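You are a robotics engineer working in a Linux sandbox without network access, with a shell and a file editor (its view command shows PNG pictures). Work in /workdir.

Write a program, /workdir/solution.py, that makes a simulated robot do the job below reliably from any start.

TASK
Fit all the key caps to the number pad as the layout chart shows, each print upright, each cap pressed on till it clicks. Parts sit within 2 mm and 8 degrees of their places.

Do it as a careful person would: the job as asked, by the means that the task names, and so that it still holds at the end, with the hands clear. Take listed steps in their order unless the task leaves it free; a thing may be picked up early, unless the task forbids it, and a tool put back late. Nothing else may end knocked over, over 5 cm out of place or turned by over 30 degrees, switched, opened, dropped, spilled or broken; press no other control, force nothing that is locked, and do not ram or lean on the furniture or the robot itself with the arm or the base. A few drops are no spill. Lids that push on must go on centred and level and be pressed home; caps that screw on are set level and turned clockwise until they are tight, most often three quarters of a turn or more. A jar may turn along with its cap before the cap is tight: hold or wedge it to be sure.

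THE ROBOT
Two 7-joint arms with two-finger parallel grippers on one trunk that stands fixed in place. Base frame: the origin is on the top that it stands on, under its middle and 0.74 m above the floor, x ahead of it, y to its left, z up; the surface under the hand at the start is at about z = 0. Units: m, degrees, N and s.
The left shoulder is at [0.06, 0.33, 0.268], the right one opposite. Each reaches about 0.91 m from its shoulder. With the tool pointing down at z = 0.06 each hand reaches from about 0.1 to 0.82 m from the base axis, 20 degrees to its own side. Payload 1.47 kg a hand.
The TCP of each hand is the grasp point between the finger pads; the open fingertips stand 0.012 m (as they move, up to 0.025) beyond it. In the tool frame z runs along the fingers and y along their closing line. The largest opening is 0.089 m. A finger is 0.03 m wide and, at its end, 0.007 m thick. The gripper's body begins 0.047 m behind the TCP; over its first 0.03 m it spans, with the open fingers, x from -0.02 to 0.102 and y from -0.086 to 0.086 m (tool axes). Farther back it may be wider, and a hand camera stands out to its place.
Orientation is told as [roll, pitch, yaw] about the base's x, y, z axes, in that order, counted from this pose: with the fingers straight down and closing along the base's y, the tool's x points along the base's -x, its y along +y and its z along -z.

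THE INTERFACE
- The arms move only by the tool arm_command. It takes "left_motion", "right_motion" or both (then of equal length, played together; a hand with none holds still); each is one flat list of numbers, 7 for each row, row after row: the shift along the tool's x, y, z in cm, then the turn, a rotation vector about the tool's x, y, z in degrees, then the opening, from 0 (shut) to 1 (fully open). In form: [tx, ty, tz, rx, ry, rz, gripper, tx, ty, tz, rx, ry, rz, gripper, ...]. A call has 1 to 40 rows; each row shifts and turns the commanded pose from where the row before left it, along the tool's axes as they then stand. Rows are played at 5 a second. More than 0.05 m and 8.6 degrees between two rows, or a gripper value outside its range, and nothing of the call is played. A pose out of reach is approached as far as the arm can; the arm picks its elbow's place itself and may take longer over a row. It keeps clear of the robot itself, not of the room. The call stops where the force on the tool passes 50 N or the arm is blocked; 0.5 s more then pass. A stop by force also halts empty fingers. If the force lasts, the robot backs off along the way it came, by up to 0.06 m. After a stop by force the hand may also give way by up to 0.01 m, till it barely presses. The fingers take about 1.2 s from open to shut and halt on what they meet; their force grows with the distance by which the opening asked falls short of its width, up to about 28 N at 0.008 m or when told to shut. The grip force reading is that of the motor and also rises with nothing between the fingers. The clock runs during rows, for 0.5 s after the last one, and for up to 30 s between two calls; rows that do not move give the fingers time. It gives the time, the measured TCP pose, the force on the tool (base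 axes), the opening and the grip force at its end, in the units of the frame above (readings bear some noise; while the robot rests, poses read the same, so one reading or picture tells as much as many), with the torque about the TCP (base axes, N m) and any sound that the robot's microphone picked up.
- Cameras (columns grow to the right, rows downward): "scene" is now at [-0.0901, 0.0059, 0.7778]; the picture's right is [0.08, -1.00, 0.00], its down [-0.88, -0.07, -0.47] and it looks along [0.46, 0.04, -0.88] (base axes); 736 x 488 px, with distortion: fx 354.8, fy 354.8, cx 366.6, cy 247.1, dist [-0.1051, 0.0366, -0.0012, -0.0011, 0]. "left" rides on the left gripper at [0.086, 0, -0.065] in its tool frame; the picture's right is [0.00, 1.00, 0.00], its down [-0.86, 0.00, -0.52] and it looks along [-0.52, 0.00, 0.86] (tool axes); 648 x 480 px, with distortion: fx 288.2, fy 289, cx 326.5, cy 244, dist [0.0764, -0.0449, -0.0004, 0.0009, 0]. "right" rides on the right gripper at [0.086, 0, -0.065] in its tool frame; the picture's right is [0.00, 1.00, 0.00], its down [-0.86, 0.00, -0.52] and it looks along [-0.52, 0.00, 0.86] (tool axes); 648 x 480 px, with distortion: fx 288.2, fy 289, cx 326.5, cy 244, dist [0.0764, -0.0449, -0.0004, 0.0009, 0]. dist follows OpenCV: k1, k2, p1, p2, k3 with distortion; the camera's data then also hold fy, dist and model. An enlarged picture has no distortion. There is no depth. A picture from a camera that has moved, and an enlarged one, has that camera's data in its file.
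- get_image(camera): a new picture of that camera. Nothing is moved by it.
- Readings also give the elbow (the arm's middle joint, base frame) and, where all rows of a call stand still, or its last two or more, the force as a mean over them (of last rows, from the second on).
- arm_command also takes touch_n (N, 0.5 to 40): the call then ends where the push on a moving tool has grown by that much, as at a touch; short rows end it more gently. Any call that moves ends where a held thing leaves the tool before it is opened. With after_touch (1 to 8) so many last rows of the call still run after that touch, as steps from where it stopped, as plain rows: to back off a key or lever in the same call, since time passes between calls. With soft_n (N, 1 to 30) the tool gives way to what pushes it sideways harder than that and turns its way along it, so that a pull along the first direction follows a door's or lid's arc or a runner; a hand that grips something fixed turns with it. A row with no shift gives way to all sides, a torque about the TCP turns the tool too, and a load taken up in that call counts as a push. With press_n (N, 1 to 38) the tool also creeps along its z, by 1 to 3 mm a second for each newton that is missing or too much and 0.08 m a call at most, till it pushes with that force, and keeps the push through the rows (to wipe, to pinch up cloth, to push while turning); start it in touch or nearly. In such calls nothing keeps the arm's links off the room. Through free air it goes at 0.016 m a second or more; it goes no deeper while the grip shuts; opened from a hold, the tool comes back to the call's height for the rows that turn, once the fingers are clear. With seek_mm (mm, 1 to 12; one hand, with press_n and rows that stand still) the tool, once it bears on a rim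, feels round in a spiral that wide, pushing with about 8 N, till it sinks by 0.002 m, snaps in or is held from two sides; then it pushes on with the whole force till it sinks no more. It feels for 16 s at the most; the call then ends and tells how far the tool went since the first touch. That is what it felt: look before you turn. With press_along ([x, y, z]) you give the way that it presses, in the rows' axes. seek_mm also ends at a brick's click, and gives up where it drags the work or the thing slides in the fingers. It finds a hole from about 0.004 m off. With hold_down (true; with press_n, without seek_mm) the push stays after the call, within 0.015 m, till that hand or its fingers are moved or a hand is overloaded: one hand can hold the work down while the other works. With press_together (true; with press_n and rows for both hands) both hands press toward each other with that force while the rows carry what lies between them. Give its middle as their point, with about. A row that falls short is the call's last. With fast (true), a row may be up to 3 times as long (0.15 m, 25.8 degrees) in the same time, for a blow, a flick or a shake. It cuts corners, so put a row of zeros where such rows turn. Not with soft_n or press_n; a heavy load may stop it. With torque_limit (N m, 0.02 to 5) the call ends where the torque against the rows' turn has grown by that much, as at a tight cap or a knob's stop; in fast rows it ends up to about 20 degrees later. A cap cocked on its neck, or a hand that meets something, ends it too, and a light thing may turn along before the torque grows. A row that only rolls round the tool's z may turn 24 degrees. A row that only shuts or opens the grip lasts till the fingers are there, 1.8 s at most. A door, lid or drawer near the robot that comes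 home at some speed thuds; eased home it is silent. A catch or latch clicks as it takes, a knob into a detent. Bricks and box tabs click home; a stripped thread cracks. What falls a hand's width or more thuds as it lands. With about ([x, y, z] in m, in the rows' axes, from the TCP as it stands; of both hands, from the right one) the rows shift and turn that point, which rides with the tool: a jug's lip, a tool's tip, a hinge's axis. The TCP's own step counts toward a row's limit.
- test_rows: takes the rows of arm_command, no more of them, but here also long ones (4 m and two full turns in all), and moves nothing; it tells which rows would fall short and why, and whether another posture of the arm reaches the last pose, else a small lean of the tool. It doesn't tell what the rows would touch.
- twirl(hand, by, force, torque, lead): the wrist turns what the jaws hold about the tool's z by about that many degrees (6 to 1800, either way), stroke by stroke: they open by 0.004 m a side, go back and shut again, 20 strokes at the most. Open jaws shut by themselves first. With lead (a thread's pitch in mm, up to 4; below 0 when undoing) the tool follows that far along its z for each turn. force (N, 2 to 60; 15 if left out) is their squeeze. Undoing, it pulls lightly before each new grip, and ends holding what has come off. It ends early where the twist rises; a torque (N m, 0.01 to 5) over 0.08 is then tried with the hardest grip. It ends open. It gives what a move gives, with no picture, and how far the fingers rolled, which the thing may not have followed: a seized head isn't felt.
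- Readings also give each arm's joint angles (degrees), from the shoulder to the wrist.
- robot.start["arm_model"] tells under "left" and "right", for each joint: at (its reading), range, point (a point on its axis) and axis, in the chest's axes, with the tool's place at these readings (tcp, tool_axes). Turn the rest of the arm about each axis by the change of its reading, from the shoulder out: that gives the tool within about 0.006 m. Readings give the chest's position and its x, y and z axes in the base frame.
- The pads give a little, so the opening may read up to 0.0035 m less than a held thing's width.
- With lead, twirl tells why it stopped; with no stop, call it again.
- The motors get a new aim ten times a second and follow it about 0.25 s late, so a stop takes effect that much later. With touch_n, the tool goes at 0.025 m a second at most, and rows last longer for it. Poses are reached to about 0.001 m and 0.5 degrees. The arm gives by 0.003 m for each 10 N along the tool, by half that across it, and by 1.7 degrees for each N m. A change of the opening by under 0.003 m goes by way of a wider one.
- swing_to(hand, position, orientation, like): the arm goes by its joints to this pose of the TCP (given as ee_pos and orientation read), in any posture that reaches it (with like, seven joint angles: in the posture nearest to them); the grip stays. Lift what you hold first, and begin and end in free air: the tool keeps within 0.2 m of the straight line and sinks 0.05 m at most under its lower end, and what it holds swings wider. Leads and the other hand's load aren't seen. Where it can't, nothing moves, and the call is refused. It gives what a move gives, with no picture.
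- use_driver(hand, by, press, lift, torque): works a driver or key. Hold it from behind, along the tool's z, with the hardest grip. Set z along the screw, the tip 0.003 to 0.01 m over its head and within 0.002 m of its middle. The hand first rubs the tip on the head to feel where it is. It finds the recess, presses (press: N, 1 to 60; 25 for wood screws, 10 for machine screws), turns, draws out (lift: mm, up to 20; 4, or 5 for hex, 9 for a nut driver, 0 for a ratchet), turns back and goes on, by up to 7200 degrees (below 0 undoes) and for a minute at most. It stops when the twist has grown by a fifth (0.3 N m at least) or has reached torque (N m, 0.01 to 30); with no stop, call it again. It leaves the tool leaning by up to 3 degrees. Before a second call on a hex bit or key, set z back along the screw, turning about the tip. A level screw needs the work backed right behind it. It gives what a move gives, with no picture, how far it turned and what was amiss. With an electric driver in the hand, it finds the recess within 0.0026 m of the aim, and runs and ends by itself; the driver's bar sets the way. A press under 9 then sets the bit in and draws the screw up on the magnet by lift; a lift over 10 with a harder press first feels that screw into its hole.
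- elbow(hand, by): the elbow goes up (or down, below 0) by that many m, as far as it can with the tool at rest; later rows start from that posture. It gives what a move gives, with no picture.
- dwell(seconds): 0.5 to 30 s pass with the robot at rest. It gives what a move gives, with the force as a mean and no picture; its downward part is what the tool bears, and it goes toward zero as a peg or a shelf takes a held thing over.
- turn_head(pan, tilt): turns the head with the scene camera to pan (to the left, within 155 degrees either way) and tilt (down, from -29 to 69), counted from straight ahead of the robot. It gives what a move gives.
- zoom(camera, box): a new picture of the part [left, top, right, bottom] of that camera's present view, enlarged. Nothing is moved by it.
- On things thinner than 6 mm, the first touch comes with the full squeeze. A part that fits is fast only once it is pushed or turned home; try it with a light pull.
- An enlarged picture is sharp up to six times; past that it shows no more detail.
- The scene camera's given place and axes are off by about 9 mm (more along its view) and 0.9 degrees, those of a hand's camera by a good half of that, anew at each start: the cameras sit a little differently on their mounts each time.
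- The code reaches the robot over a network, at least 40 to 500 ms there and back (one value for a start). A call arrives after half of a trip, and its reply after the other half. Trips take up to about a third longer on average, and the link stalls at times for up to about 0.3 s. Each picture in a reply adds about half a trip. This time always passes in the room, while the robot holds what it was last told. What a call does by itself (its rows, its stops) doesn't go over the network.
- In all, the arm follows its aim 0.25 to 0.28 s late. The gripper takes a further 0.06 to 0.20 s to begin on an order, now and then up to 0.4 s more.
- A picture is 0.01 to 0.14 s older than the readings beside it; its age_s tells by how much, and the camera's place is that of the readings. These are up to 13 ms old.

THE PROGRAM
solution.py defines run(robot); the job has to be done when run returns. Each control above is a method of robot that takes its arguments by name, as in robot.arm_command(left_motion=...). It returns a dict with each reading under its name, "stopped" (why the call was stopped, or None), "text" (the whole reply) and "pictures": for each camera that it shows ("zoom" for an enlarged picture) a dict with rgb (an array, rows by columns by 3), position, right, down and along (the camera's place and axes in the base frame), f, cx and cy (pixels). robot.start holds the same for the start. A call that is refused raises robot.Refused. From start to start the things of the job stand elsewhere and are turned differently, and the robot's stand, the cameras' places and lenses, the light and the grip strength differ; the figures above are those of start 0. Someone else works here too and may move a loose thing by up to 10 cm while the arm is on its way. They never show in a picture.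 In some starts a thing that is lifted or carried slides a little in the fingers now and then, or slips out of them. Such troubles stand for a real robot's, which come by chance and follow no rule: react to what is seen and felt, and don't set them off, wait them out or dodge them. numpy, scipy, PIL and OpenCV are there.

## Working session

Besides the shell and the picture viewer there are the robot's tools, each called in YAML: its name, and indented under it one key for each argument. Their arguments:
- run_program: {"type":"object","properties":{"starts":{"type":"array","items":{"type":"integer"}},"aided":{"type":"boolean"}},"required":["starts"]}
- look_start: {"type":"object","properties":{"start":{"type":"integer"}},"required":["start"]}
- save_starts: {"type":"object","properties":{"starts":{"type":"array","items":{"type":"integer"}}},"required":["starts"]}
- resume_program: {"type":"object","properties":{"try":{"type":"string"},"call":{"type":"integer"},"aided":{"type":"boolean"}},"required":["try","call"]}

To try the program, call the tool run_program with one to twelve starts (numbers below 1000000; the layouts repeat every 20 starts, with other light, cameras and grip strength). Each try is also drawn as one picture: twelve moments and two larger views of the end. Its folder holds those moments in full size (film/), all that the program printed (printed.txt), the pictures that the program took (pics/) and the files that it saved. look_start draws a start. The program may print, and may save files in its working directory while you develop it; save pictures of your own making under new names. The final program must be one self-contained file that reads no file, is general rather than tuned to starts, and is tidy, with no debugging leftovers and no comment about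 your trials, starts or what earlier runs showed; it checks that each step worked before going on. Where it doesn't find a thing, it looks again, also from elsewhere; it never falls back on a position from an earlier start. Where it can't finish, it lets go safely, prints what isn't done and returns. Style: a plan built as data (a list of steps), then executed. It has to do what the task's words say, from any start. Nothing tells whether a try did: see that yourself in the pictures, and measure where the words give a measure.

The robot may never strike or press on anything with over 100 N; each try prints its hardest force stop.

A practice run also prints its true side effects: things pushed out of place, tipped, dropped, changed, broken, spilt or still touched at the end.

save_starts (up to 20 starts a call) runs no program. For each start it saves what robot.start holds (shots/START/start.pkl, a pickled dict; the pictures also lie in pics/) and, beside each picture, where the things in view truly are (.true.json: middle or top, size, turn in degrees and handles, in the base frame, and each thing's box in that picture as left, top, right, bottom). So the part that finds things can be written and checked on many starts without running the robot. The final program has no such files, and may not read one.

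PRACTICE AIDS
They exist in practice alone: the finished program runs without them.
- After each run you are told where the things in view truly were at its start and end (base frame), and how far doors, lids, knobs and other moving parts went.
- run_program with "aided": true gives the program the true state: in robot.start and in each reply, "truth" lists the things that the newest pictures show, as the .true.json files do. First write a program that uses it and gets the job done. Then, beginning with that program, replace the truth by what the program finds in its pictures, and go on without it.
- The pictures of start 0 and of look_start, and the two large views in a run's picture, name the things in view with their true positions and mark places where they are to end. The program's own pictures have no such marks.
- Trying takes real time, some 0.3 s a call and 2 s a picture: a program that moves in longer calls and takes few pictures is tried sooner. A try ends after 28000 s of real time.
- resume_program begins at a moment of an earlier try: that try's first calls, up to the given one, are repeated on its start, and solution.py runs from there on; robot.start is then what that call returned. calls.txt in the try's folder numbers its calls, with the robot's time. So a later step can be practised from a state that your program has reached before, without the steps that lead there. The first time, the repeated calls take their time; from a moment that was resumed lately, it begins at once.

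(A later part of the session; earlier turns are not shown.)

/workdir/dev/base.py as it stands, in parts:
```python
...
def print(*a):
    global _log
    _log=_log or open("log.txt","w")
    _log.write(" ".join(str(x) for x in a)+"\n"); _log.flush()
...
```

View /workdir/v/a.png

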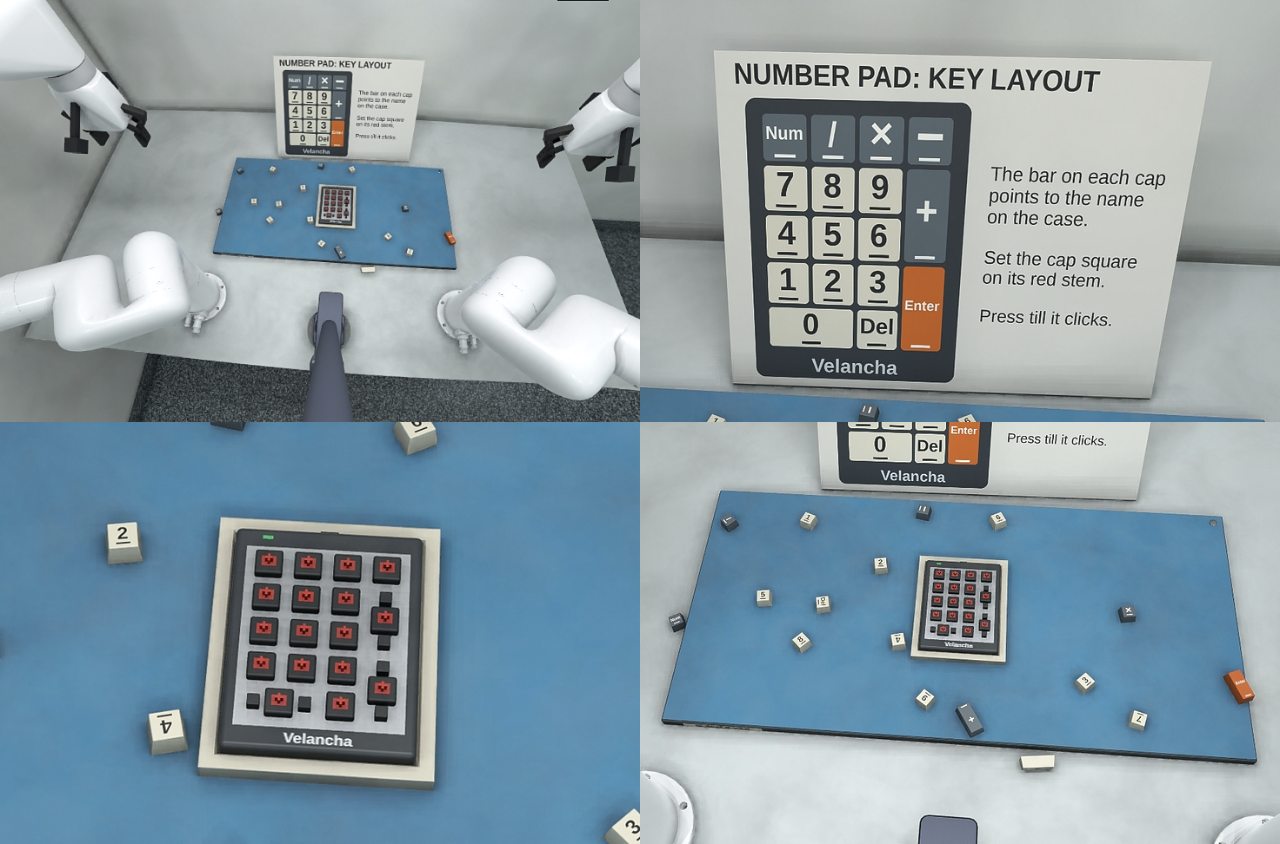

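View /workdir/v/a1.png

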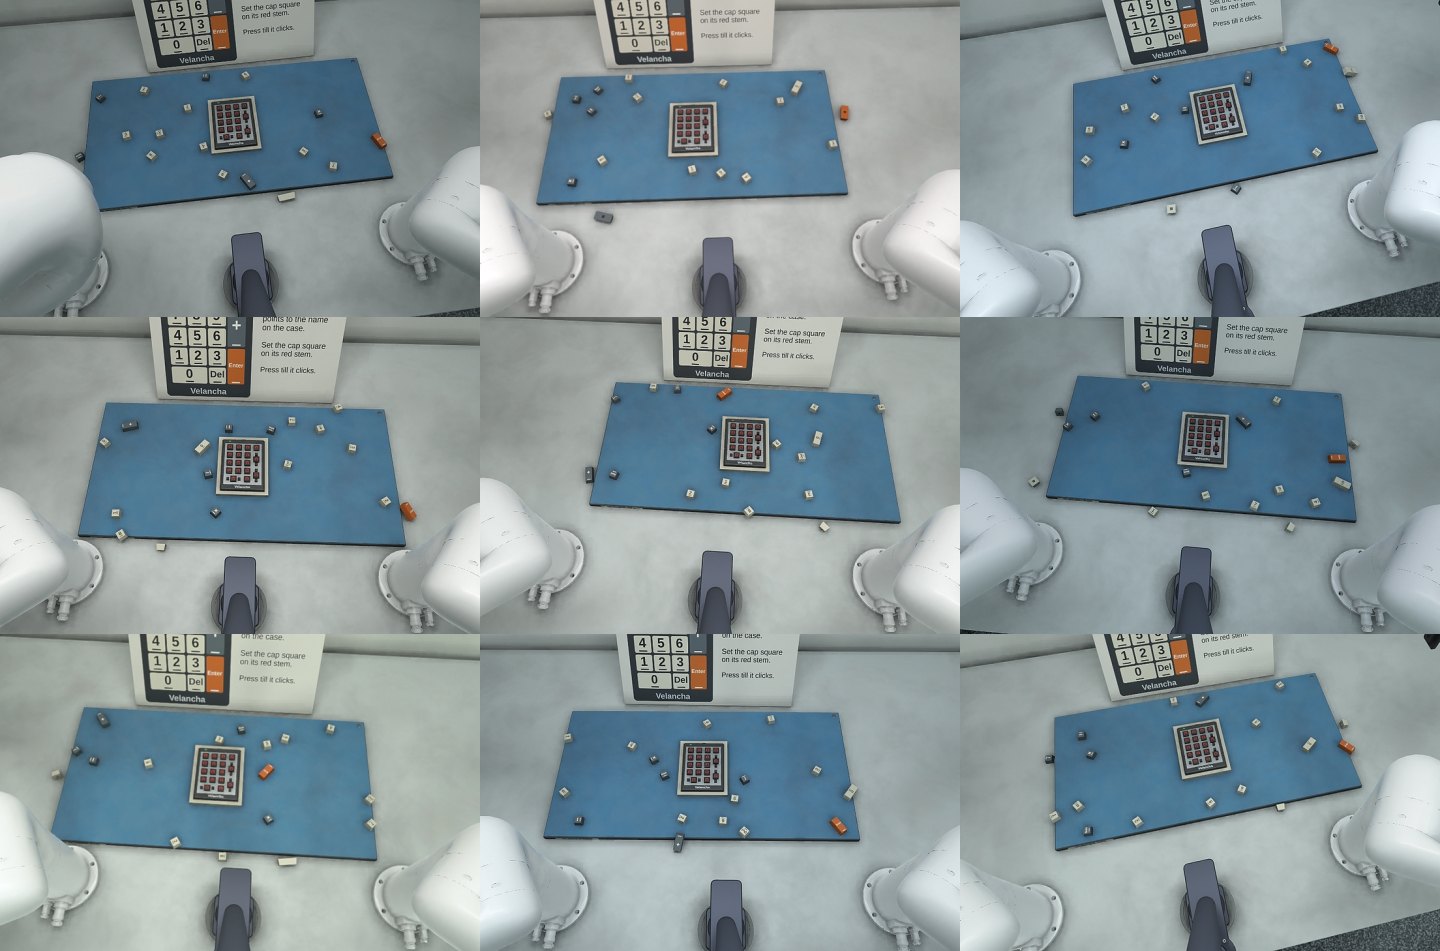

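```bash
mkdir -p /workdir/src && cd /workdir && cat > src/p0_head.py <<'E'
"""Fit the key caps to the number pad as the layout chart shows.

The head camera reads the chart and finds the mat, the pad and the loose caps.
Each hand camera is calibrated on the pad's red stems and then measures every
cap from close by, fitting a model of its edges and matching its print with the
chart.  A cap that lies awkwardly is first stood upright on the mat.  Lengths
are in metres and angles in degrees, in the base frame unless told otherwise.
"""
from dataclasses import dataclass, field, replace
from itertools import product

import cv2
import numpy as np
from scipy.optimize import least_squares
from scipy.spatial.transform import Rotation

MM = 0.001
UP = np.array([0.0, 0.0, 1.0])

# The number pad: its stems as (column, row, width, height) in key pitches, seen with the name nearest.
PITCH = 19.05 * MM
KEYS = [(0, 0, 1, 1), (1, 0, 1, 1), (2, 0, 1, 1), (3, 0, 1, 1),
        (0, 1, 1, 1), (1, 1, 1, 1), (2, 1, 1, 1), (3, 1.5, 1, 2),
        (0, 2, 1, 1), (1, 2, 1, 1), (2, 2, 1, 1),
        (0, 3, 1, 1), (1, 3, 1, 1), (2, 3, 1, 1), (3, 3.5, 1, 2),
        (0.5, 4, 2, 1), (2, 4, 1, 1)]
STEM_GRID = PITCH * np.array([[2 - row, 1.5 - column, 0] for column, row, _, _ in KEYS])

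# Heights above the table.
MAT_TOP = 14 * MM
NEST_TOP = 24 * MM
STEM_RED = 35.4 * MM        # the red patch round a stem
SEATED_FOOT = 35.5 * MM     # the foot of a cap that has clicked home
LOOSE_FOOT = 36.8 * MM      # the foot of a cap that only rests on its stem

# A cap is a frustum; its frame lies at half height, with z through the print.
CAP_HEIGHT = 12.3 * MM
CAP_TAPER = 1.5 * MM
SOCKET = 2.5 * MM
SHORT, LONG = 9.0 * MM, 18.5 * MM

# The hand.
CAMERA_PLACE = np.array([0.086, 0.0, -0.065])
CAMERA_LEAN = 31.13
FULL_OPENING = 89 * MM
SHOULDERS = {"left": np.array([0.06, 0.33]), "right": np.array([0.06, -0.33])}


def turn(axis, degrees):
    """The matrix of a turn about the x, y or z axis."""
    return Rotation.from_euler(axis, degrees, degrees=True).as_matrix()


def wrap(degrees):
    return (degrees + 180) % 360 - 180


def heading(vector):
    return np.degrees(np.arctan2(vector[1], vector[0]))


def length(vector):
    return np.linalg.norm(vector, axis=-1)


def level_grid(middle, half, step, z):
    """Points at height z round a middle: rows run along x, columns along y."""
    xs, ys = (m + step * np.arange(-round(h / step), round(h / step) + 1) for m, h in zip(middle, half))
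    return np.stack(np.broadcast_arrays(xs[:, None], ys[None, :], z), axis=-1)
E
cat > src/p1_view.py <<'E'


# ---------------------------------------------------------------- pictures

@dataclass
class View:
    """A pinhole picture with the place and axes (right, down, along) of its camera."""
    rgb: np.ndarray
    f: float
    centre: np.ndarray
    place: np.ndarray
    axes: np.ndarray

    def pixels(self, points):
        seen = (points - self.place) @ self.axes
        return self.centre + self.f * seen[..., :2] / seen[..., 2:]

    def on_level(self, pixels, z):
        flat = (np.asarray(pixels, float) - self.centre) / self.f
        rays = flat @ self.axes[:, :2].T + self.axes[:, 2]
        return self.place + rays * (z - self.place[2]) / rays[..., 2:]

    def holds(self, points, margin=2):
        at = self.pixels(points)
        return np.all((at >= margin) & (at < np.array(self.rgb.shape[1::-1]) - 1 - margin), axis=-1)

    def pixel_size(self, point):
        return (point - self.place) @ self.axes[:, 2] / self.f

    def colours(self, points, blur=0.0):
        return sample(smooth(self.rgb, blur), self.pixels(points))

    def crop(self, point, reach, step):
        """The surroundings of a point, redrawn with pixels of the given size."""
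        scale = self.pixel_size(point) / step
        half = round(reach / step)
        shift = half - scale * self.pixels(point)
        rgb = cv2.warpAffine(smooth(self.rgb, 0.4 / scale if scale < 0.8 else 0),
                             np.c_[scale * np.eye(2), shift], (2 * half + 1,) * 2, borderMode=cv2.BORDER_REPLICATE)
        return replace(self, rgb=rgb, f=self.f * scale, centre=self.centre * scale + shift)

    def moved(self, error):
        """This view with its camera shifted (mm) and turned (degrees) along its own axes."""
        return replace(self, place=self.place + self.axes @ error[:3] * MM,
                       axes=self.axes @ Rotation.from_rotvec(error[3:6], degrees=True).as_matrix())


def smooth(image, sigma):
    image = np.asarray(image, np.float32)
    return cv2.GaussianBlur(image, (0, 0), sigma) if sigma > 0 else image


def sample(image, pixels):
    grid = pixels.reshape(pixels.shape[0], -1, 2).astype(np.float32)
    values = cv2.remap(image, grid, None, cv2.INTER_LINEAR, borderMode=cv2.BORDER_REPLICATE)
    return values.reshape(pixels.shape[:-1] + image.shape[2:])


def tones(rgb):
    """Colours on a scale where differences don't depend on the exposure."""
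    return np.log(np.asarray(rgb, np.float32) + 25)


def redness(rgb):
    return (rgb[..., 0] - rgb[..., 1:].mean(-1)) / (rgb.mean(-1) + 15)


def blueness(rgb):
    return (rgb[..., 2] - rgb[..., 0]) / (rgb[..., 2] + rgb[..., 0] + 20)


def outlines(mask):
    """The outer contours of a mask, the largest first."""
    found, _ = cv2.findContours(mask.astype(np.uint8), cv2.RETR_EXTERNAL, cv2.CHAIN_APPROX_NONE)
    return sorted(found, key=cv2.contourArea, reverse=True)


def centroid(contour):
    moments = cv2.moments(contour)
    return np.array([moments["m10"], moments["m01"]]) / moments["m00"]


# ---------------------------------------------------------------- the pad

@dataclass
class Pad:
    middle: np.ndarray
    yaw: float

    def stems(self, z=STEM_RED):
        return np.r_[self.middle, z] + STEM_GRID @ turn("z", self.yaw).T


def find_pad(view, middle, half, yaws):
    """The place where the pattern of red stems fits best, or None."""
    grid = level_grid(middle, np.add(half, 50 * MM), MM, STEM_RED)
    red = redness(view.colours(grid, blur=0.5 * MM / view.pixel_size(np.r_[middle, STEM_RED]))) * view.holds(grid)
    red = np.maximum(red, 0)
    spots = np.clip((smooth(red, 2) - smooth(red, 6)) / 0.08, -1, 1)
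    rows, columns = np.array(spots.shape) - 100
    best, pad = 7.0, None
    for yaw in yaws:
        offsets = 50 + np.rint(STEM_GRID @ turn("z", yaw).T / MM).astype(int)
        score = smooth(sum(spots[i:i + rows, j:j + columns] for i, j, _ in offsets), 1)
        i, j = np.unravel_index(score.argmax(), score.shape)
        if score[i, j] > best:
            best, pad = score[i, j], Pad(grid[i + 50, j + 50, :2], yaw)
    return pad


def stem_pixels(view, pad):
    """The bare stems that a view shows near their expected places: {key: pixel}."""
    step, found = 0.15 * MM, {}
    red = redness(smooth(view.rgb, 1))
    for key, stem in enumerate(pad.stems()):
        grid = level_grid(stem[:2], (8 * MM, 8 * MM), step, STEM_RED)
        if not view.holds(grid[::10, ::10]).all():
            continue
        patch = sample(red, view.pixels(grid))
        low, high = np.percentile(patch, (30, 96))
        if high - low < 0.3:
            continue
        mask = cv2.morphologyEx((patch > low + 0.4 * (high - low)).astype(np.uint8), cv2.MORPH_CLOSE, np.ones((5, 5)))
        contour = outlines(mask)[0]
        if 18 * MM ** 2 < cv2.contourArea(contour) * step ** 2 < 70 * MM ** 2:
            j, i = centroid(contour)
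            found[key] = view.pixels(grid[0, 0] + step * np.array([i, j, 0]))
    return found


def stem_errors(view, pad, pixels):
    """How far (mm) the stems are seen from where the pad has them; a stem looks taller from aside."""
    stems = pad.stems()[list(pixels)]
    slope = length((view.place - stems)[:, :2]) / (view.place[2] - STEM_RED)
    expected = view.pixels(stems + np.outer(0.5 * MM * slope, UP))
    return (expected - np.array(list(pixels.values()))) * view.pixel_size(stems)[:, None] / MM


def calibrate(sightings, pad, spread, pad_known=False):
    """Fit a camera's mounting error, and the pad, to pairs of a view and its stem pixels."""
    def unpack(x):
        return x[:6], pad if pad_known else Pad(pad.middle + x[6:8] * MM, pad.yaw + x[8])

    def residuals(x):
        error, placed = unpack(x)
        misses = [stem_errors(view.moved(error), placed, pixels) for view, pixels in sightings]
        return np.concatenate([np.r_[(m - m.mean(0)).ravel() / 0.12, m.mean(0) / 0.1] for m in misses]
                              + [x[:6] / np.repeat(spread, 3), x[6:] / 100])

    fit = least_squares(residuals, np.zeros(9), loss="soft_l1", f_scale=2)
    error, placed = unpack(fit.x)
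    miss = np.median(np.concatenate([length(stem_errors(view.moved(error), placed, px)) for view, px in sightings]))
    return error, placed, miss * MM
E
cat > dev/lib.py <<'E'
import sys,glob,pickle,time,os
for f in sorted(glob.glob('/workdir/src/p*.py')): exec(compile(open(f).read(),f,'exec'))
np.set_printoptions(suppress=True,linewidth=170,precision=2)
R0=np.diag([-1.,1.,-1.])
RC=np.array([[0,1,0],[-np.cos(np.radians(CAMERA_LEAN)),0,-np.sin(np.radians(CAMERA_LEAN))],[-np.sin(np.radians(CAMERA_LEAN)),0,np.cos(np.radians(CAMERA_LEAN))]]).T
def mk(v):
    p=v['pic']; c=np.array([p['cx'],p['cy']])
    if v['cam']=='scene': return View(p['rgb'],p['f'],c,np.array(p['position']),np.array([p['right'],p['down'],p['along']]).T)
    h=v['cam']; P=np.array(v['r'][h+'_ee_pos']); R=Rotation.from_euler('xyz',v['r'][h+'_orientation'],degrees=True).as_matrix()@R0
    return View(p['rgb'],p['f'],c,P+R@CAMERA_PLACE,R@RC)
def sheet(ims,n,w,path='v/a.png'):
    h=w*ims[0].shape[0]//ims[0].shape[1]
    ims=[cv2.resize(np.clip(i,0,255).astype(np.uint8),(w,h),interpolation=cv2.INTER_AREA) for i in ims]
    while len(ims)%n: ims.append(ims[0]*0)
    cv2.imwrite(path,np.vstack([np.hstack(ims[i:i+n]) for i in range(0,len(ims),n)])[:,:,::-1])
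E
cat > dev/t_cal.py <<'E'
exec(open('dev/lib.py').read())
out={}
for d in sorted(glob.glob('runs/009_*')):
    V=pickle.load(open(d+'/views.pkl','rb')); t=time.time()
    pad0=find_pad(mk(V[0]),(0.33,0),(0.15,0.2),range(-180,180,4)); o=out[d]={}
    print(d[-3:],pad0,round(time.time()-t,2))
    for h in ('right','left'):
        S=[]
        for v in V:
            if v['tag']=='pad' and v['cam']==h:
                w=mk(v); p=find_pad(w,pad0.middle,(.03,.03),pad0.yaw+np.arange(-4,5,1))
                px=stem_pixels(w,p) if p else {}
                print(len(px),end=' ')
                if len(px)>=6: S.append((w,px))
        if len(S)<2: print(); continue
        e,p,m=calibrate(S,pad0,(4,0.6)); print(h,e,p.middle*1000,round(p.yaw,2),round(m*1000,2)); o[h]=e; o['pad']=(p.middle,p.yaw); pad=p
    w=mk([v for v in V if v['tag']=='scenepad'][0]); px=stem_pixels(w,pad0)
    e,p,m=calibrate([(w,px)],pad,(7,0.6),True); print(len(px),'scene',e,round(m*1000,2)); o['scene']=e
pickle.dump(out,open('dev/cal.pkl','wb'))
E
python dev/t_cal.py
```

```text
100 Pad(middle=array([0.34, 0.  ]), yaw=0) 0.26
17 17 17 right [-0.45 -1.91  7.79 -0.2   0.13  0.24] [345.05  -0.1 ] 0.23 0.17
17 17 17 left [ 1.87 -9.47  5.96  0.43  0.   -0.09] [341.51   1.98] 0.62 0.16
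17 scene [-8.84  5.86 -2.9   0.47  0.54 -0.44] 0.03
104 Pad(middle=array([0.34, 0.06]), yaw=0) 0.12
13 8 16 right [-4.69 -1.13 12.   -0.3  -0.13  0.18] [345.03  50.07] 0.03 0.06
16 9 15 left [ 2.11  0.32  2.89 -0.2  -0.15 -0.02] [345.37  49.96] -0.35 0.09
17 scene [ 1.49 -1.38 -7.77  0.1   0.38  0.54] 0.03
107 Pad(middle=array([ 0.34, -0.06]), yaw=0) 0.11
16 14 16 right [-0.83  0.7  -6.49 -0.29  0.53 -0.14] [345.08 -49.99] 0.21 0.15
16 9 16 left [ 2.06 -1.58 -4.55 -0.15 -0.22 -0.21] [345.22 -49.6 ] 0.05 0.46
17 scene [-6.67 -3.96 -2.07  0.24 -0.36  0.08] 0.01
110 Pad(middle=array([ 0.36, -0.05]), yaw=0) 0.11
16 14 16 right [ 0.3   4.98 -4.63 -0.2   0.36  0.02] [344.84 -50.  ] -0.01 0.09
16 9 16 left [ 1.64  3.9   2.39 -0.48  0.62 -0.08] [345.26 -50.03] 0.39 0.23
17 scene [ 3.46 -2.17  4.07 -0.69 -0.25 -0.77] 0.02
112 Pad(middle=array([ 0.29, -0.  ]), yaw=0) 0.1
11 14 17 right [ 1.75  1.12  5.53 -0.11  0.18 -0.05] [294.87  -0.39] 0.04 0.19
11 14 15 left [-3.08 -7.62 -4.34  0.27 -0.08 -0.18] [295.06   0.06] 0.09 0.2
15 scene [ 0.94  2.81  7.1   0.32 -0.31 -0.41] 0.02
113 Pad(middle=array([ 0.35, -0.05]), yaw=0) 0.1
16 14 16 right [-0.29  1.54 -2.67 -0.4   0.26  0.21] [344.93 -50.05] -0.2 0.13
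17 9 15 left [-3.56 -2.82 -1.49 -0.23 -0.43 -0.01] [345.   -50.12] 0.03 0.09
17 scene [ 0.8   0.76 -7.39  0.05 -0.07  0.04] 0.02
114 Pad(middle=array([0.35, 0.  ]), yaw=0) 0.1
17 17 17 right [ 1.73  1.16  2.77  0.63 -0.26  0.19] [344.9    0.08] -0.17 0.16
17 17 17 left [ 6.77  1.89 -7.56 -0.01  0.15  0.03] [345.07  -0.15] -0.08 0.1
17 scene [-2.63  7.68 -8.75  0.21  0.29  0.5 ] 0.02
116 Pad(middle=array([0.31, 0.06]), yaw=0) 0.1
9 5 17 right [ 4.24  0.32  4.    0.26  0.27 -0.01] [294.94  50.15] -0.15 0.04
9 7 17 left [ 2.34 -2.91  0.62  0.08 -0.4  -0.26] [295.15  49.78] 0.16 0.25
17 scene [ 0.89 -1.84 12.39 -0.75  0.22 -0.42] 0.01
118 Pad(middle=array([0.33, 0.04]), yaw=0) 0.09
14 8 17 right [-6.03  3.34 -3.36 -0.05 -0.62  0.05] [344.89  49.81] -0.28 0.18
17 8 14 left [ 2.24  1.26  6.18 -0.13  0.27 -0.37] [344.47  49.98] 0.3 0.06
17 scene [-7.81 -7.06  3.96  0.46 -0.15  0.17] 0.02
119 Pad(middle=array([ 0.35, -0.02]), yaw=0) 0.1
16 14 16 right [ 2.17  1.06 -5.67 -0.91 -0.31  0.19] [344.96 -50.19] -0.19 0.11
16 9 16 left [ 2.1   1.88 -2.4   0.39 -0.04  0.11] [345.46 -49.96] 0.26 0.22
17 scene [ 8.21 -1.41 -2.35 -0.07  1.11  0.95] 0.02
```

```bash
cd /workdir && cat > src/p2_caps.py <<'E'


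# ---------------------------------------------------------------- the shape of a cap

# Corners 0-3 are the foot, 4-7 the top and 8-11 the mouth of the socket.  Faces 0-3 are the sides.
TOP, UNDERSIDE = 4, 5
RING = np.array([[-1, -1], [1, -1], [1, 1], [-1, 1]])
FACES = np.array([[i, (i + 1) % 4, 4 + (i + 1) % 4, 4 + i] for i in range(4)] + [[4, 5, 6, 7], [3, 2, 1, 0]])
EDGES = np.array([[i, (i + 1) % 4, i, UNDERSIDE] for i in range(4)]
                 + [[4 + i, 4 + (i + 1) % 4, i, TOP] for i in range(4)]
                 + [[i, 4 + i, i, (i - 1) % 4] for i in range(4)]
                 + [[8 + i, 8 + (i + 1) % 4, UNDERSIDE, UNDERSIDE] for i in range(4)])
DRAFT = np.degrees(np.arctan2(CAP_TAPER, CAP_HEIGHT))


class Shape:
    """A cap of given half sizes, with its edges cut into pieces of about 3 mm."""

    def __init__(self, half):
        self.half = np.array(half)
        levels = [(self.half, -0.5), (self.half - CAP_TAPER, 0.5), (SOCKET, -0.5)]
        self.corners = np.vstack([np.c_[RING * size, np.full(4, z * CAP_HEIGHT)] for size, z in levels])
        self.faces = self.corners[FACES]
        normals = np.cross(self.faces[:, 1] - self.faces[:, 0], self.faces[:, 2] - self.faces[:, 1])
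        self.normals = normals / length(normals)[:, None]
        pieces = []
        for first, last, *faces in EDGES:
            span = self.corners[last] - self.corners[first]
            count = max(1, round(length(span) / (3 * MM)) - 1)
            pieces += [(self.corners[first] + span * (i + 1) / (count + 1), span / length(span), faces)
                       for i in range(count)]
        self.middles, self.directions, self.borders = (np.array(column) for column in zip(*pieces))


SQUARE, OBLONG = Shape((SHORT, SHORT)), Shape((LONG, SHORT))


@dataclass
class Cap:
    shape: Shape
    place: np.ndarray
    axes: np.ndarray
    score: float = 0.0
    key: int = None             # known once the print has been read,
    print_up: np.ndarray = None     # with the way its top points, in the cap's axes

    def world(self, points):
        return self.place + points @ self.axes.T

    def corners(self):
        return self.world(self.shape.corners[:8])

    def tilt(self):
        return np.degrees(np.arccos(np.clip(self.axes[2, 2], -1, 1)))

    def facing(self, view):
        """The cosine of the angle at which the camera sees each face."""
        sight = view.place - self.world(self.shape.faces.mean(1))
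        return np.sum(self.shape.normals @ self.axes.T * sight, axis=1) / length(sight)

    def edges(self, view):
        """Middle, image direction and weight of each piece of edge that the camera sees."""
        facing = self.facing(view)[self.shape.borders]
        middles = self.world(self.shape.middles)
        along = view.pixels(middles + MM * self.shape.directions @ self.axes.T) - view.pixels(middles)
        socket = self.shape.borders[:, 0] == self.shape.borders[:, 1]
        weight = np.where(facing.min(1) > 0, 0.6, 1.0) + socket
        weight *= np.minimum(1, length(along) * view.pixel_size(self.place) / MM)
        seen = facing.max(1) > np.where(socket, 0.2, 0.06)
        return np.flatnonzero(seen), middles[seen], (along / length(along)[:, None])[seen], weight[seen]


def resting(shape, xy, axes, level):
    """A cap whose lowest corner is at the given height."""
    return Cap(shape, np.r_[xy, level - (shape.corners @ axes[2]).min()], axes)


# The ways a cap comes to rest: its shape, its attitude, the turn after which it looks the same.
POSTURES = [(SQUARE, np.eye(3), 90), (SQUARE, turn("x", 90 + DRAFT), 360), (SQUARE, turn("x", 180), 90),
            (OBLONG, np.eye(3), 180), (OBLONG, turn("x", 90 + DRAFT), 360), (OBLONG, turn("x", 180), 180),
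            (OBLONG, turn("y", 90 + DRAFT), 360)]


# ---------------------------------------------------------------- fitting the shape to pictures

class EdgeSearch:
    """Slides the edges of a cap over the surroundings of a point in one view."""
    STEP, BINS = 0.45 * MM, 12

    def __init__(self, view, point, reach):
        self.shifts = round(reach / self.STEP)
        self.view = view.crop(point, reach + 30 * MM, self.STEP)
        image = smooth(tones(self.view.rgb), 0.6)
        dx, dy = (cv2.Sobel(image, cv2.CV_32F, *order, scale=1 / 8) for order in ((1, 0), (0, 1)))
        even, odd = (dx * dx - dy * dy).sum(2), 2 * (dx * dy).sum(2)
        strength = np.hypot(even, odd) ** 0.5
        normal = np.arctan2(odd, even) / 2
        crest = np.maximum(strength - 0.8 * smooth(strength, 2), 0)
        crest = crest / (crest + 0.012)
        maps = [smooth(crest * (np.abs(np.sin(normal - np.pi * i / self.BINS)) ** 12 - 0.2), 0.6)
                for i in range(self.BINS)]
        self.windows = np.lib.stride_tricks.sliding_window_view(np.array(maps), (2 * self.shifts + 1,) * 2, (1, 2))

    def slide(self, cap):
        """The cap, shifted on its level to where its edges fit best."""
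        _, middles, along, weight = cap.edges(self.view)
        at = np.rint(self.view.pixels(middles)).astype(int) - self.shifts
        at = np.clip(at, 0, self.windows.shape[1] - 1)
        bins = np.rint(np.arctan2(along[:, 1], along[:, 0]) / np.pi * self.BINS).astype(int) % self.BINS
        score = np.tensordot((weight / weight.sum()).astype(np.float32), self.windows[bins, at[:, 1], at[:, 0]], 1)
        row, column = np.unravel_index(score.argmax(), score.shape)
        pixel = self.view.pixels(cap.place) + [column - self.shifts, row - self.shifts]
        return replace(cap, place=self.view.on_level(pixel, cap.place[2]), score=float(score.max()))


class EdgeFit:
    """Draws a cap's edges onto those in one or more views, and rates the result."""
    STEP = 0.1 * MM
    ACROSS = np.arange(-22, 23)

    def __init__(self, views, point, reach):
        self.views = [view.crop(point, reach + 30 * MM, 2 * self.STEP) for view in views]
        self.images = [smooth(tones(view.rgb), 0.5) for view in self.views]

    def profiles(self, cap, index):
        """How sharply the colour changes across each piece of edge, at steps to either side of it."""
        view = self.views[index]
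        pieces, middles, along, weight = cap.edges(view)
        normal = along[:, ::-1] * [-1, 1]
        at = view.pixels(middles)
        grid = (at[:, None, None] + 0.5 * self.ACROSS[:, None, None] * normal[:, None, None]
                + 2.0 * np.arange(-2, 3)[:, None] * along[:, None, None])
        colours = sample(self.images[index], grid).mean(2)
        change = length(np.gradient(colours, axis=1)) * MM / self.STEP
        crest = np.maximum(change[:, 6:-6] - 0.5 * (change[:, :-12] + change[:, 12:]), 0)
        return pieces, at, normal, weight, crest / (crest + 0.08)

    def refine(self, cap, freedom, level=None):
        """Freedom is how far the cap may shift (mm) and turn (degrees) along the base axes."""
        start, offsets = cap, self.ACROSS[6:-6]
        state = np.zeros(6)

        def posed(x):
            return replace(start, place=start.place + x[:3] * MM,
                           axes=Rotation.from_rotvec(x[3:], degrees=True).as_matrix() @ start.axes)

        for window in (10, 7, 4, 3, 3):
            cap, nudged = posed(state), [posed(state + 0.01 * unit) for unit in np.eye(6)]
            rows, wanted = [np.diag(1 / np.array(freedom))], [-state / freedom]
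            for index, view in enumerate(self.views):
                pieces, at, normal, weight, crest = self.profiles(cap, index)
                pull = (crest * np.exp(-0.5 * (offsets / window) ** 2)) ** 2
                peak = np.clip(pull.argmax(1), 2, len(offsets) - 3)[:, None] + np.arange(-2, 3)
                height = np.take_along_axis(crest, peak, 1) ** 4 + 1e-9
                miss = (height * offsets[peak]).sum(1) / height.sum(1)
                trust = np.sqrt(weight * pull.max(1) / (1 + (miss / window) ** 2) ** 2) / 2.0
                moved = [view.pixels(other.world(cap.shape.middles[pieces])) - at for other in nudged]
                rows.append(trust[:, None] * np.sum(np.array(moved) * normal, axis=2).T * 2 / 0.01)
                wanted.append(trust * miss)
            if level is not None:
                lowest = np.array([other.corners()[:, 2].min() for other in [cap] + nudged]) / MM
                rows.append([(lowest[1:] - lowest[0]) / 0.01 / 0.3])
                wanted.append([(level / MM - lowest[0]) / 0.3])
            state = state + np.linalg.lstsq(np.vstack(rows), np.concatenate(wanted), rcond=None)[0]
        cap = posed(state)
        return replace(cap, score=self.rate(cap))

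    def rate(self, cap):
        """Near 1 where all edges show and the plain faces are plain."""
        scores = []
        closeness = np.exp(-0.5 * (self.ACROSS[6:-6] / 3.5) ** 2)
        for index, view in enumerate(self.views):
            _, _, _, weight, crest = self.profiles(cap, index)
            found = np.average((crest * closeness).max(1), weights=weight)
            scores.append(found - 0.6 * self.marks(cap, index))
        return float(np.mean(scores))

    def marks(self, cap, index):
        """The share of the sides and the underside that isn't of an even colour."""
        view, total, area = self.views[index], 0.0, 1e-9
        facing = cap.facing(view)
        u, v = (w[..., None] for w in np.meshgrid(np.linspace(0.12, 0.88, 14), np.linspace(0.15, 0.85, 9)))
        for face in np.flatnonzero(facing > 0.15):
            a, b, c, d = cap.shape.faces[face]
            points = ((a * (1 - u) + b * u) * (1 - v) + (d * (1 - u) + c * u) * v).reshape(-1, 3)
            if face == UNDERSIDE:
                points = points[np.abs(points[:, :2]).max(1) > SOCKET + 0.8 * MM]
            size = facing[face] * length(np.cross(b - a, d - a))
            area += size
            if face != TOP:
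                colours = sample(self.images[index], view.pixels(cap.world(points)))
                plane = np.c_[points / MM, np.ones(len(points))]
                uneven = length(colours - plane @ np.linalg.lstsq(plane, colours, rcond=None)[0])
                total += size * np.clip((uneven - 0.06) / 0.15, 0, 1).mean()
        return total / area


FLAT = (5, 5, 0.3, 0.7, 0.7, 10)
LEVEL_KNOWN = (5, 5, 0.1, 0.2, 0.2, 10)
FREE = (5, 5, 5, 12, 12, 12)


def fit_caps(views, xy, reach, levels, leaning=False):
    """The likeliest caps near a point, the best first; the first view is searched and all are fitted."""
    point = np.r_[xy, np.mean(levels) + 7 * MM]
    search, fit = EdgeSearch(views[0], point, reach), EdgeFit(views, point, reach)
    trials = [(shape, attitude, period, level, FLAT) for shape, attitude, period in POSTURES for level in levels]
    if leaning:
        trials += [(shape, turn("y", slope) @ attitude, 360, min(levels), FREE)
                   for shape, attitude, _ in POSTURES[:6] for slope in (28,)]
    rough = []
    for shape, attitude, period, level, freedom in trials:
        yaws = np.arange(0, period, 6 if shape is SQUARE else 4)
        slid = sorted((search.slide(resting(shape, xy, turn("z", yaw) @ attitude, level)) for yaw in yaws),
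                      key=lambda cap: -cap.score)
        rivals = [cap for cap in slid if cap.axes[:, 2] @ slid[0].axes[:, 2] < 0.8]
        rough += [(cap, freedom, level) for cap in slid[:1] + rivals[:1]]
    rough.sort(key=lambda entry: -entry[0].score)
    caps = []
    for cap, freedom, level in rough[:8]:
        cap = fit.refine(cap, freedom, level)
        caps.append(replace(cap, score=cap.score - 0.05 * (freedom is FREE)))
    return sorted(caps, key=lambda cap: -cap.score)
E
cat >> dev/lib.py <<'E'
def draw(view,cap,img=None,col=(0,255,0)):
    im=np.ascontiguousarray(np.clip(view.rgb if img is None else img,0,255).astype(np.uint8))
    f=cap.facing(view); P=view.pixels(cap.world(cap.shape.corners))
    for a,b,f1,f2 in EDGES:
        if max(f[f1],f[f2])>0: cv2.line(im,tuple(np.rint(P[a]*16).astype(int)),tuple(np.rint(P[b]*16).astype(int)),col,1,cv2.LINE_AA,4)
    return im
def text(im,s,y=22,sc=0.7): cv2.putText(im,s,(4,y),0,sc,(255,255,0),2); return im
def capviews():
    C=pickle.load(open('dev/cal.pkl','rb')); out=[]
    for d in sorted(C):
        V=pickle.load(open(d+'/views.pkl','rb'))
        for v in V:
            if v['tag']=='cap' and not (d[-3:]=='100' and v['cam']=='left'):
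                t=min(v['truth'] or [v['t']],key=lambda t:np.hypot(*(np.array(t['centre'][:2])-v['t']['centre'][:2])))
                if np.hypot(*(np.array(t['centre'][:2])-v['t']['centre'][:2]))>0.003: continue
                out.append((d[-3:],v['i'],mk(v).moved(C[d][v['cam']]),v['t'],v))
    return out
E
cat > dev/t_fit.py <<'E'
exec(open('dev/lib.py').read())
rng=np.random.default_rng(0); ims=[]; E=[]; res=[]
t0=time.time(); CV=capviews()
for n,(s,i,w,t,v) in enumerate(CV):
    c=np.array(t['centre']); odd=c[2]<0.019
    caps=fit_caps([w],c[:2]+rng.uniform(-.005,.005,2),0.010,[0,MAT_TOP] if odd else [MAT_TOP],odd)
    b=caps[0]; ok=lambda b: abs(b.tilt()-t['tilt'])<8 and (b.shape is OBLONG)==(max(t['size'])>0.03) and length(b.place-c)<0.003
    riv=max([k.score for k in caps if not ok(k)],default=0); good=max([k.score for k in caps if ok(k)],default=0)
    res.append((good,riv))
    if ok(b) and t['tilt']==0:
        R=Rotation.from_euler('xyz',v['r'][v['cam']+'_orientation'],degrees=True).as_matrix()@R0
        E.append(np.r_[R.T@(b.place-c)*1000,(heading(b.axes[:,0])-t['yaw']+45)%90-45])
    if good-riv<0.1 or good<0.5:
        print(n,s,i,t['tilt'],'good %.2f rival %.2f'%(good,riv),round(b.tilt()),(b.place-c)*1000)
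        cr=w.crop(c,0.028,0.00015); ims.append(text(draw(cr,b),f'{n} t{t["tilt"]} {b.tilt():.0f} {b.score:.2f}'))
print(len(CV),(time.time()-t0)/len(CV),np.mean(E,0),np.std(E,0),np.percentile(res,[5,50,95],axis=0))
if ims: sheet(ims[:24],6,230)
E
python dev/t_fit.py
```

```text
0 100 15 97 good 0.77 rival 0.73 98 [-0.16  0.53  0.21]
5 100 7 0 good 0.68 rival 0.71 0 [-7.52 -5.27  0.13]
8 104 15 0 good 0.87 rival 0.78 1 [-0.15 -0.58 -0.06]
16 104 11 0 good 0.66 rival 0.65 0 [-0.3   0.22  0.13]
22 107 15 27 good 0.70 rival 0.70 29 [-2.16  0.34  0.6 ]
23 107 15 27 good 0.62 rival 0.65 27 [-5.04  7.99 -4.29]
39 110 15 0 good 0.00 rival 0.41 97 [-10.89  -1.95   2.21]
42 110 7 0 good 0.79 rival 0.72 0 [-0.03 -0.17  0.05]
46 112 14 27 good 0.00 rival 0.66 0 [ 2.61 -2.41 -7.86]
47 112 14 27 good 0.50 rival 0.56 27 [ 0.74 -1.28 -4.34]
55 112 7 0 good 0.77 rival 0.73 0 [-0.17 -0.35  0.04]
61 113 15 0 good 0.88 rival 0.82 1 [ 0.14 -0.11 -0.04]
65 113 7 0 good 0.78 rival 0.71 0 [0.07 0.19 0.1 ]
73 114 13 97 good 0.71 rival 0.63 97 [0.47 0.01 0.2 ]
74 114 15 0 good 0.83 rival 0.79 1 [-0.05 -0.23 -0.02]
79 114 1 97 good 0.71 rival 0.70 97 [0.31 0.46 0.24]
97 116 11 97 good 0.71 rival 0.62 97 [ 0.1  -0.37  0.17]
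98 116 7 0 good 0.85 rival 0.77 0 [-0.44  0.37  0.11]
116 119 7 0 good 0.68 rival 0.60 0 [-0.09 -0.2   0.1 ]
118 119 15 0 good 0.89 rival 0.83 0 [ 0.09 -0.26  0.03]
126 0.20542020267910427 [-0.13 -0.02 -0.09  0.15] [0.29 0.3  0.05 1.18] [[0.68 0.37]
 [0.8  0.51]
 [0.88 0.73]]
```

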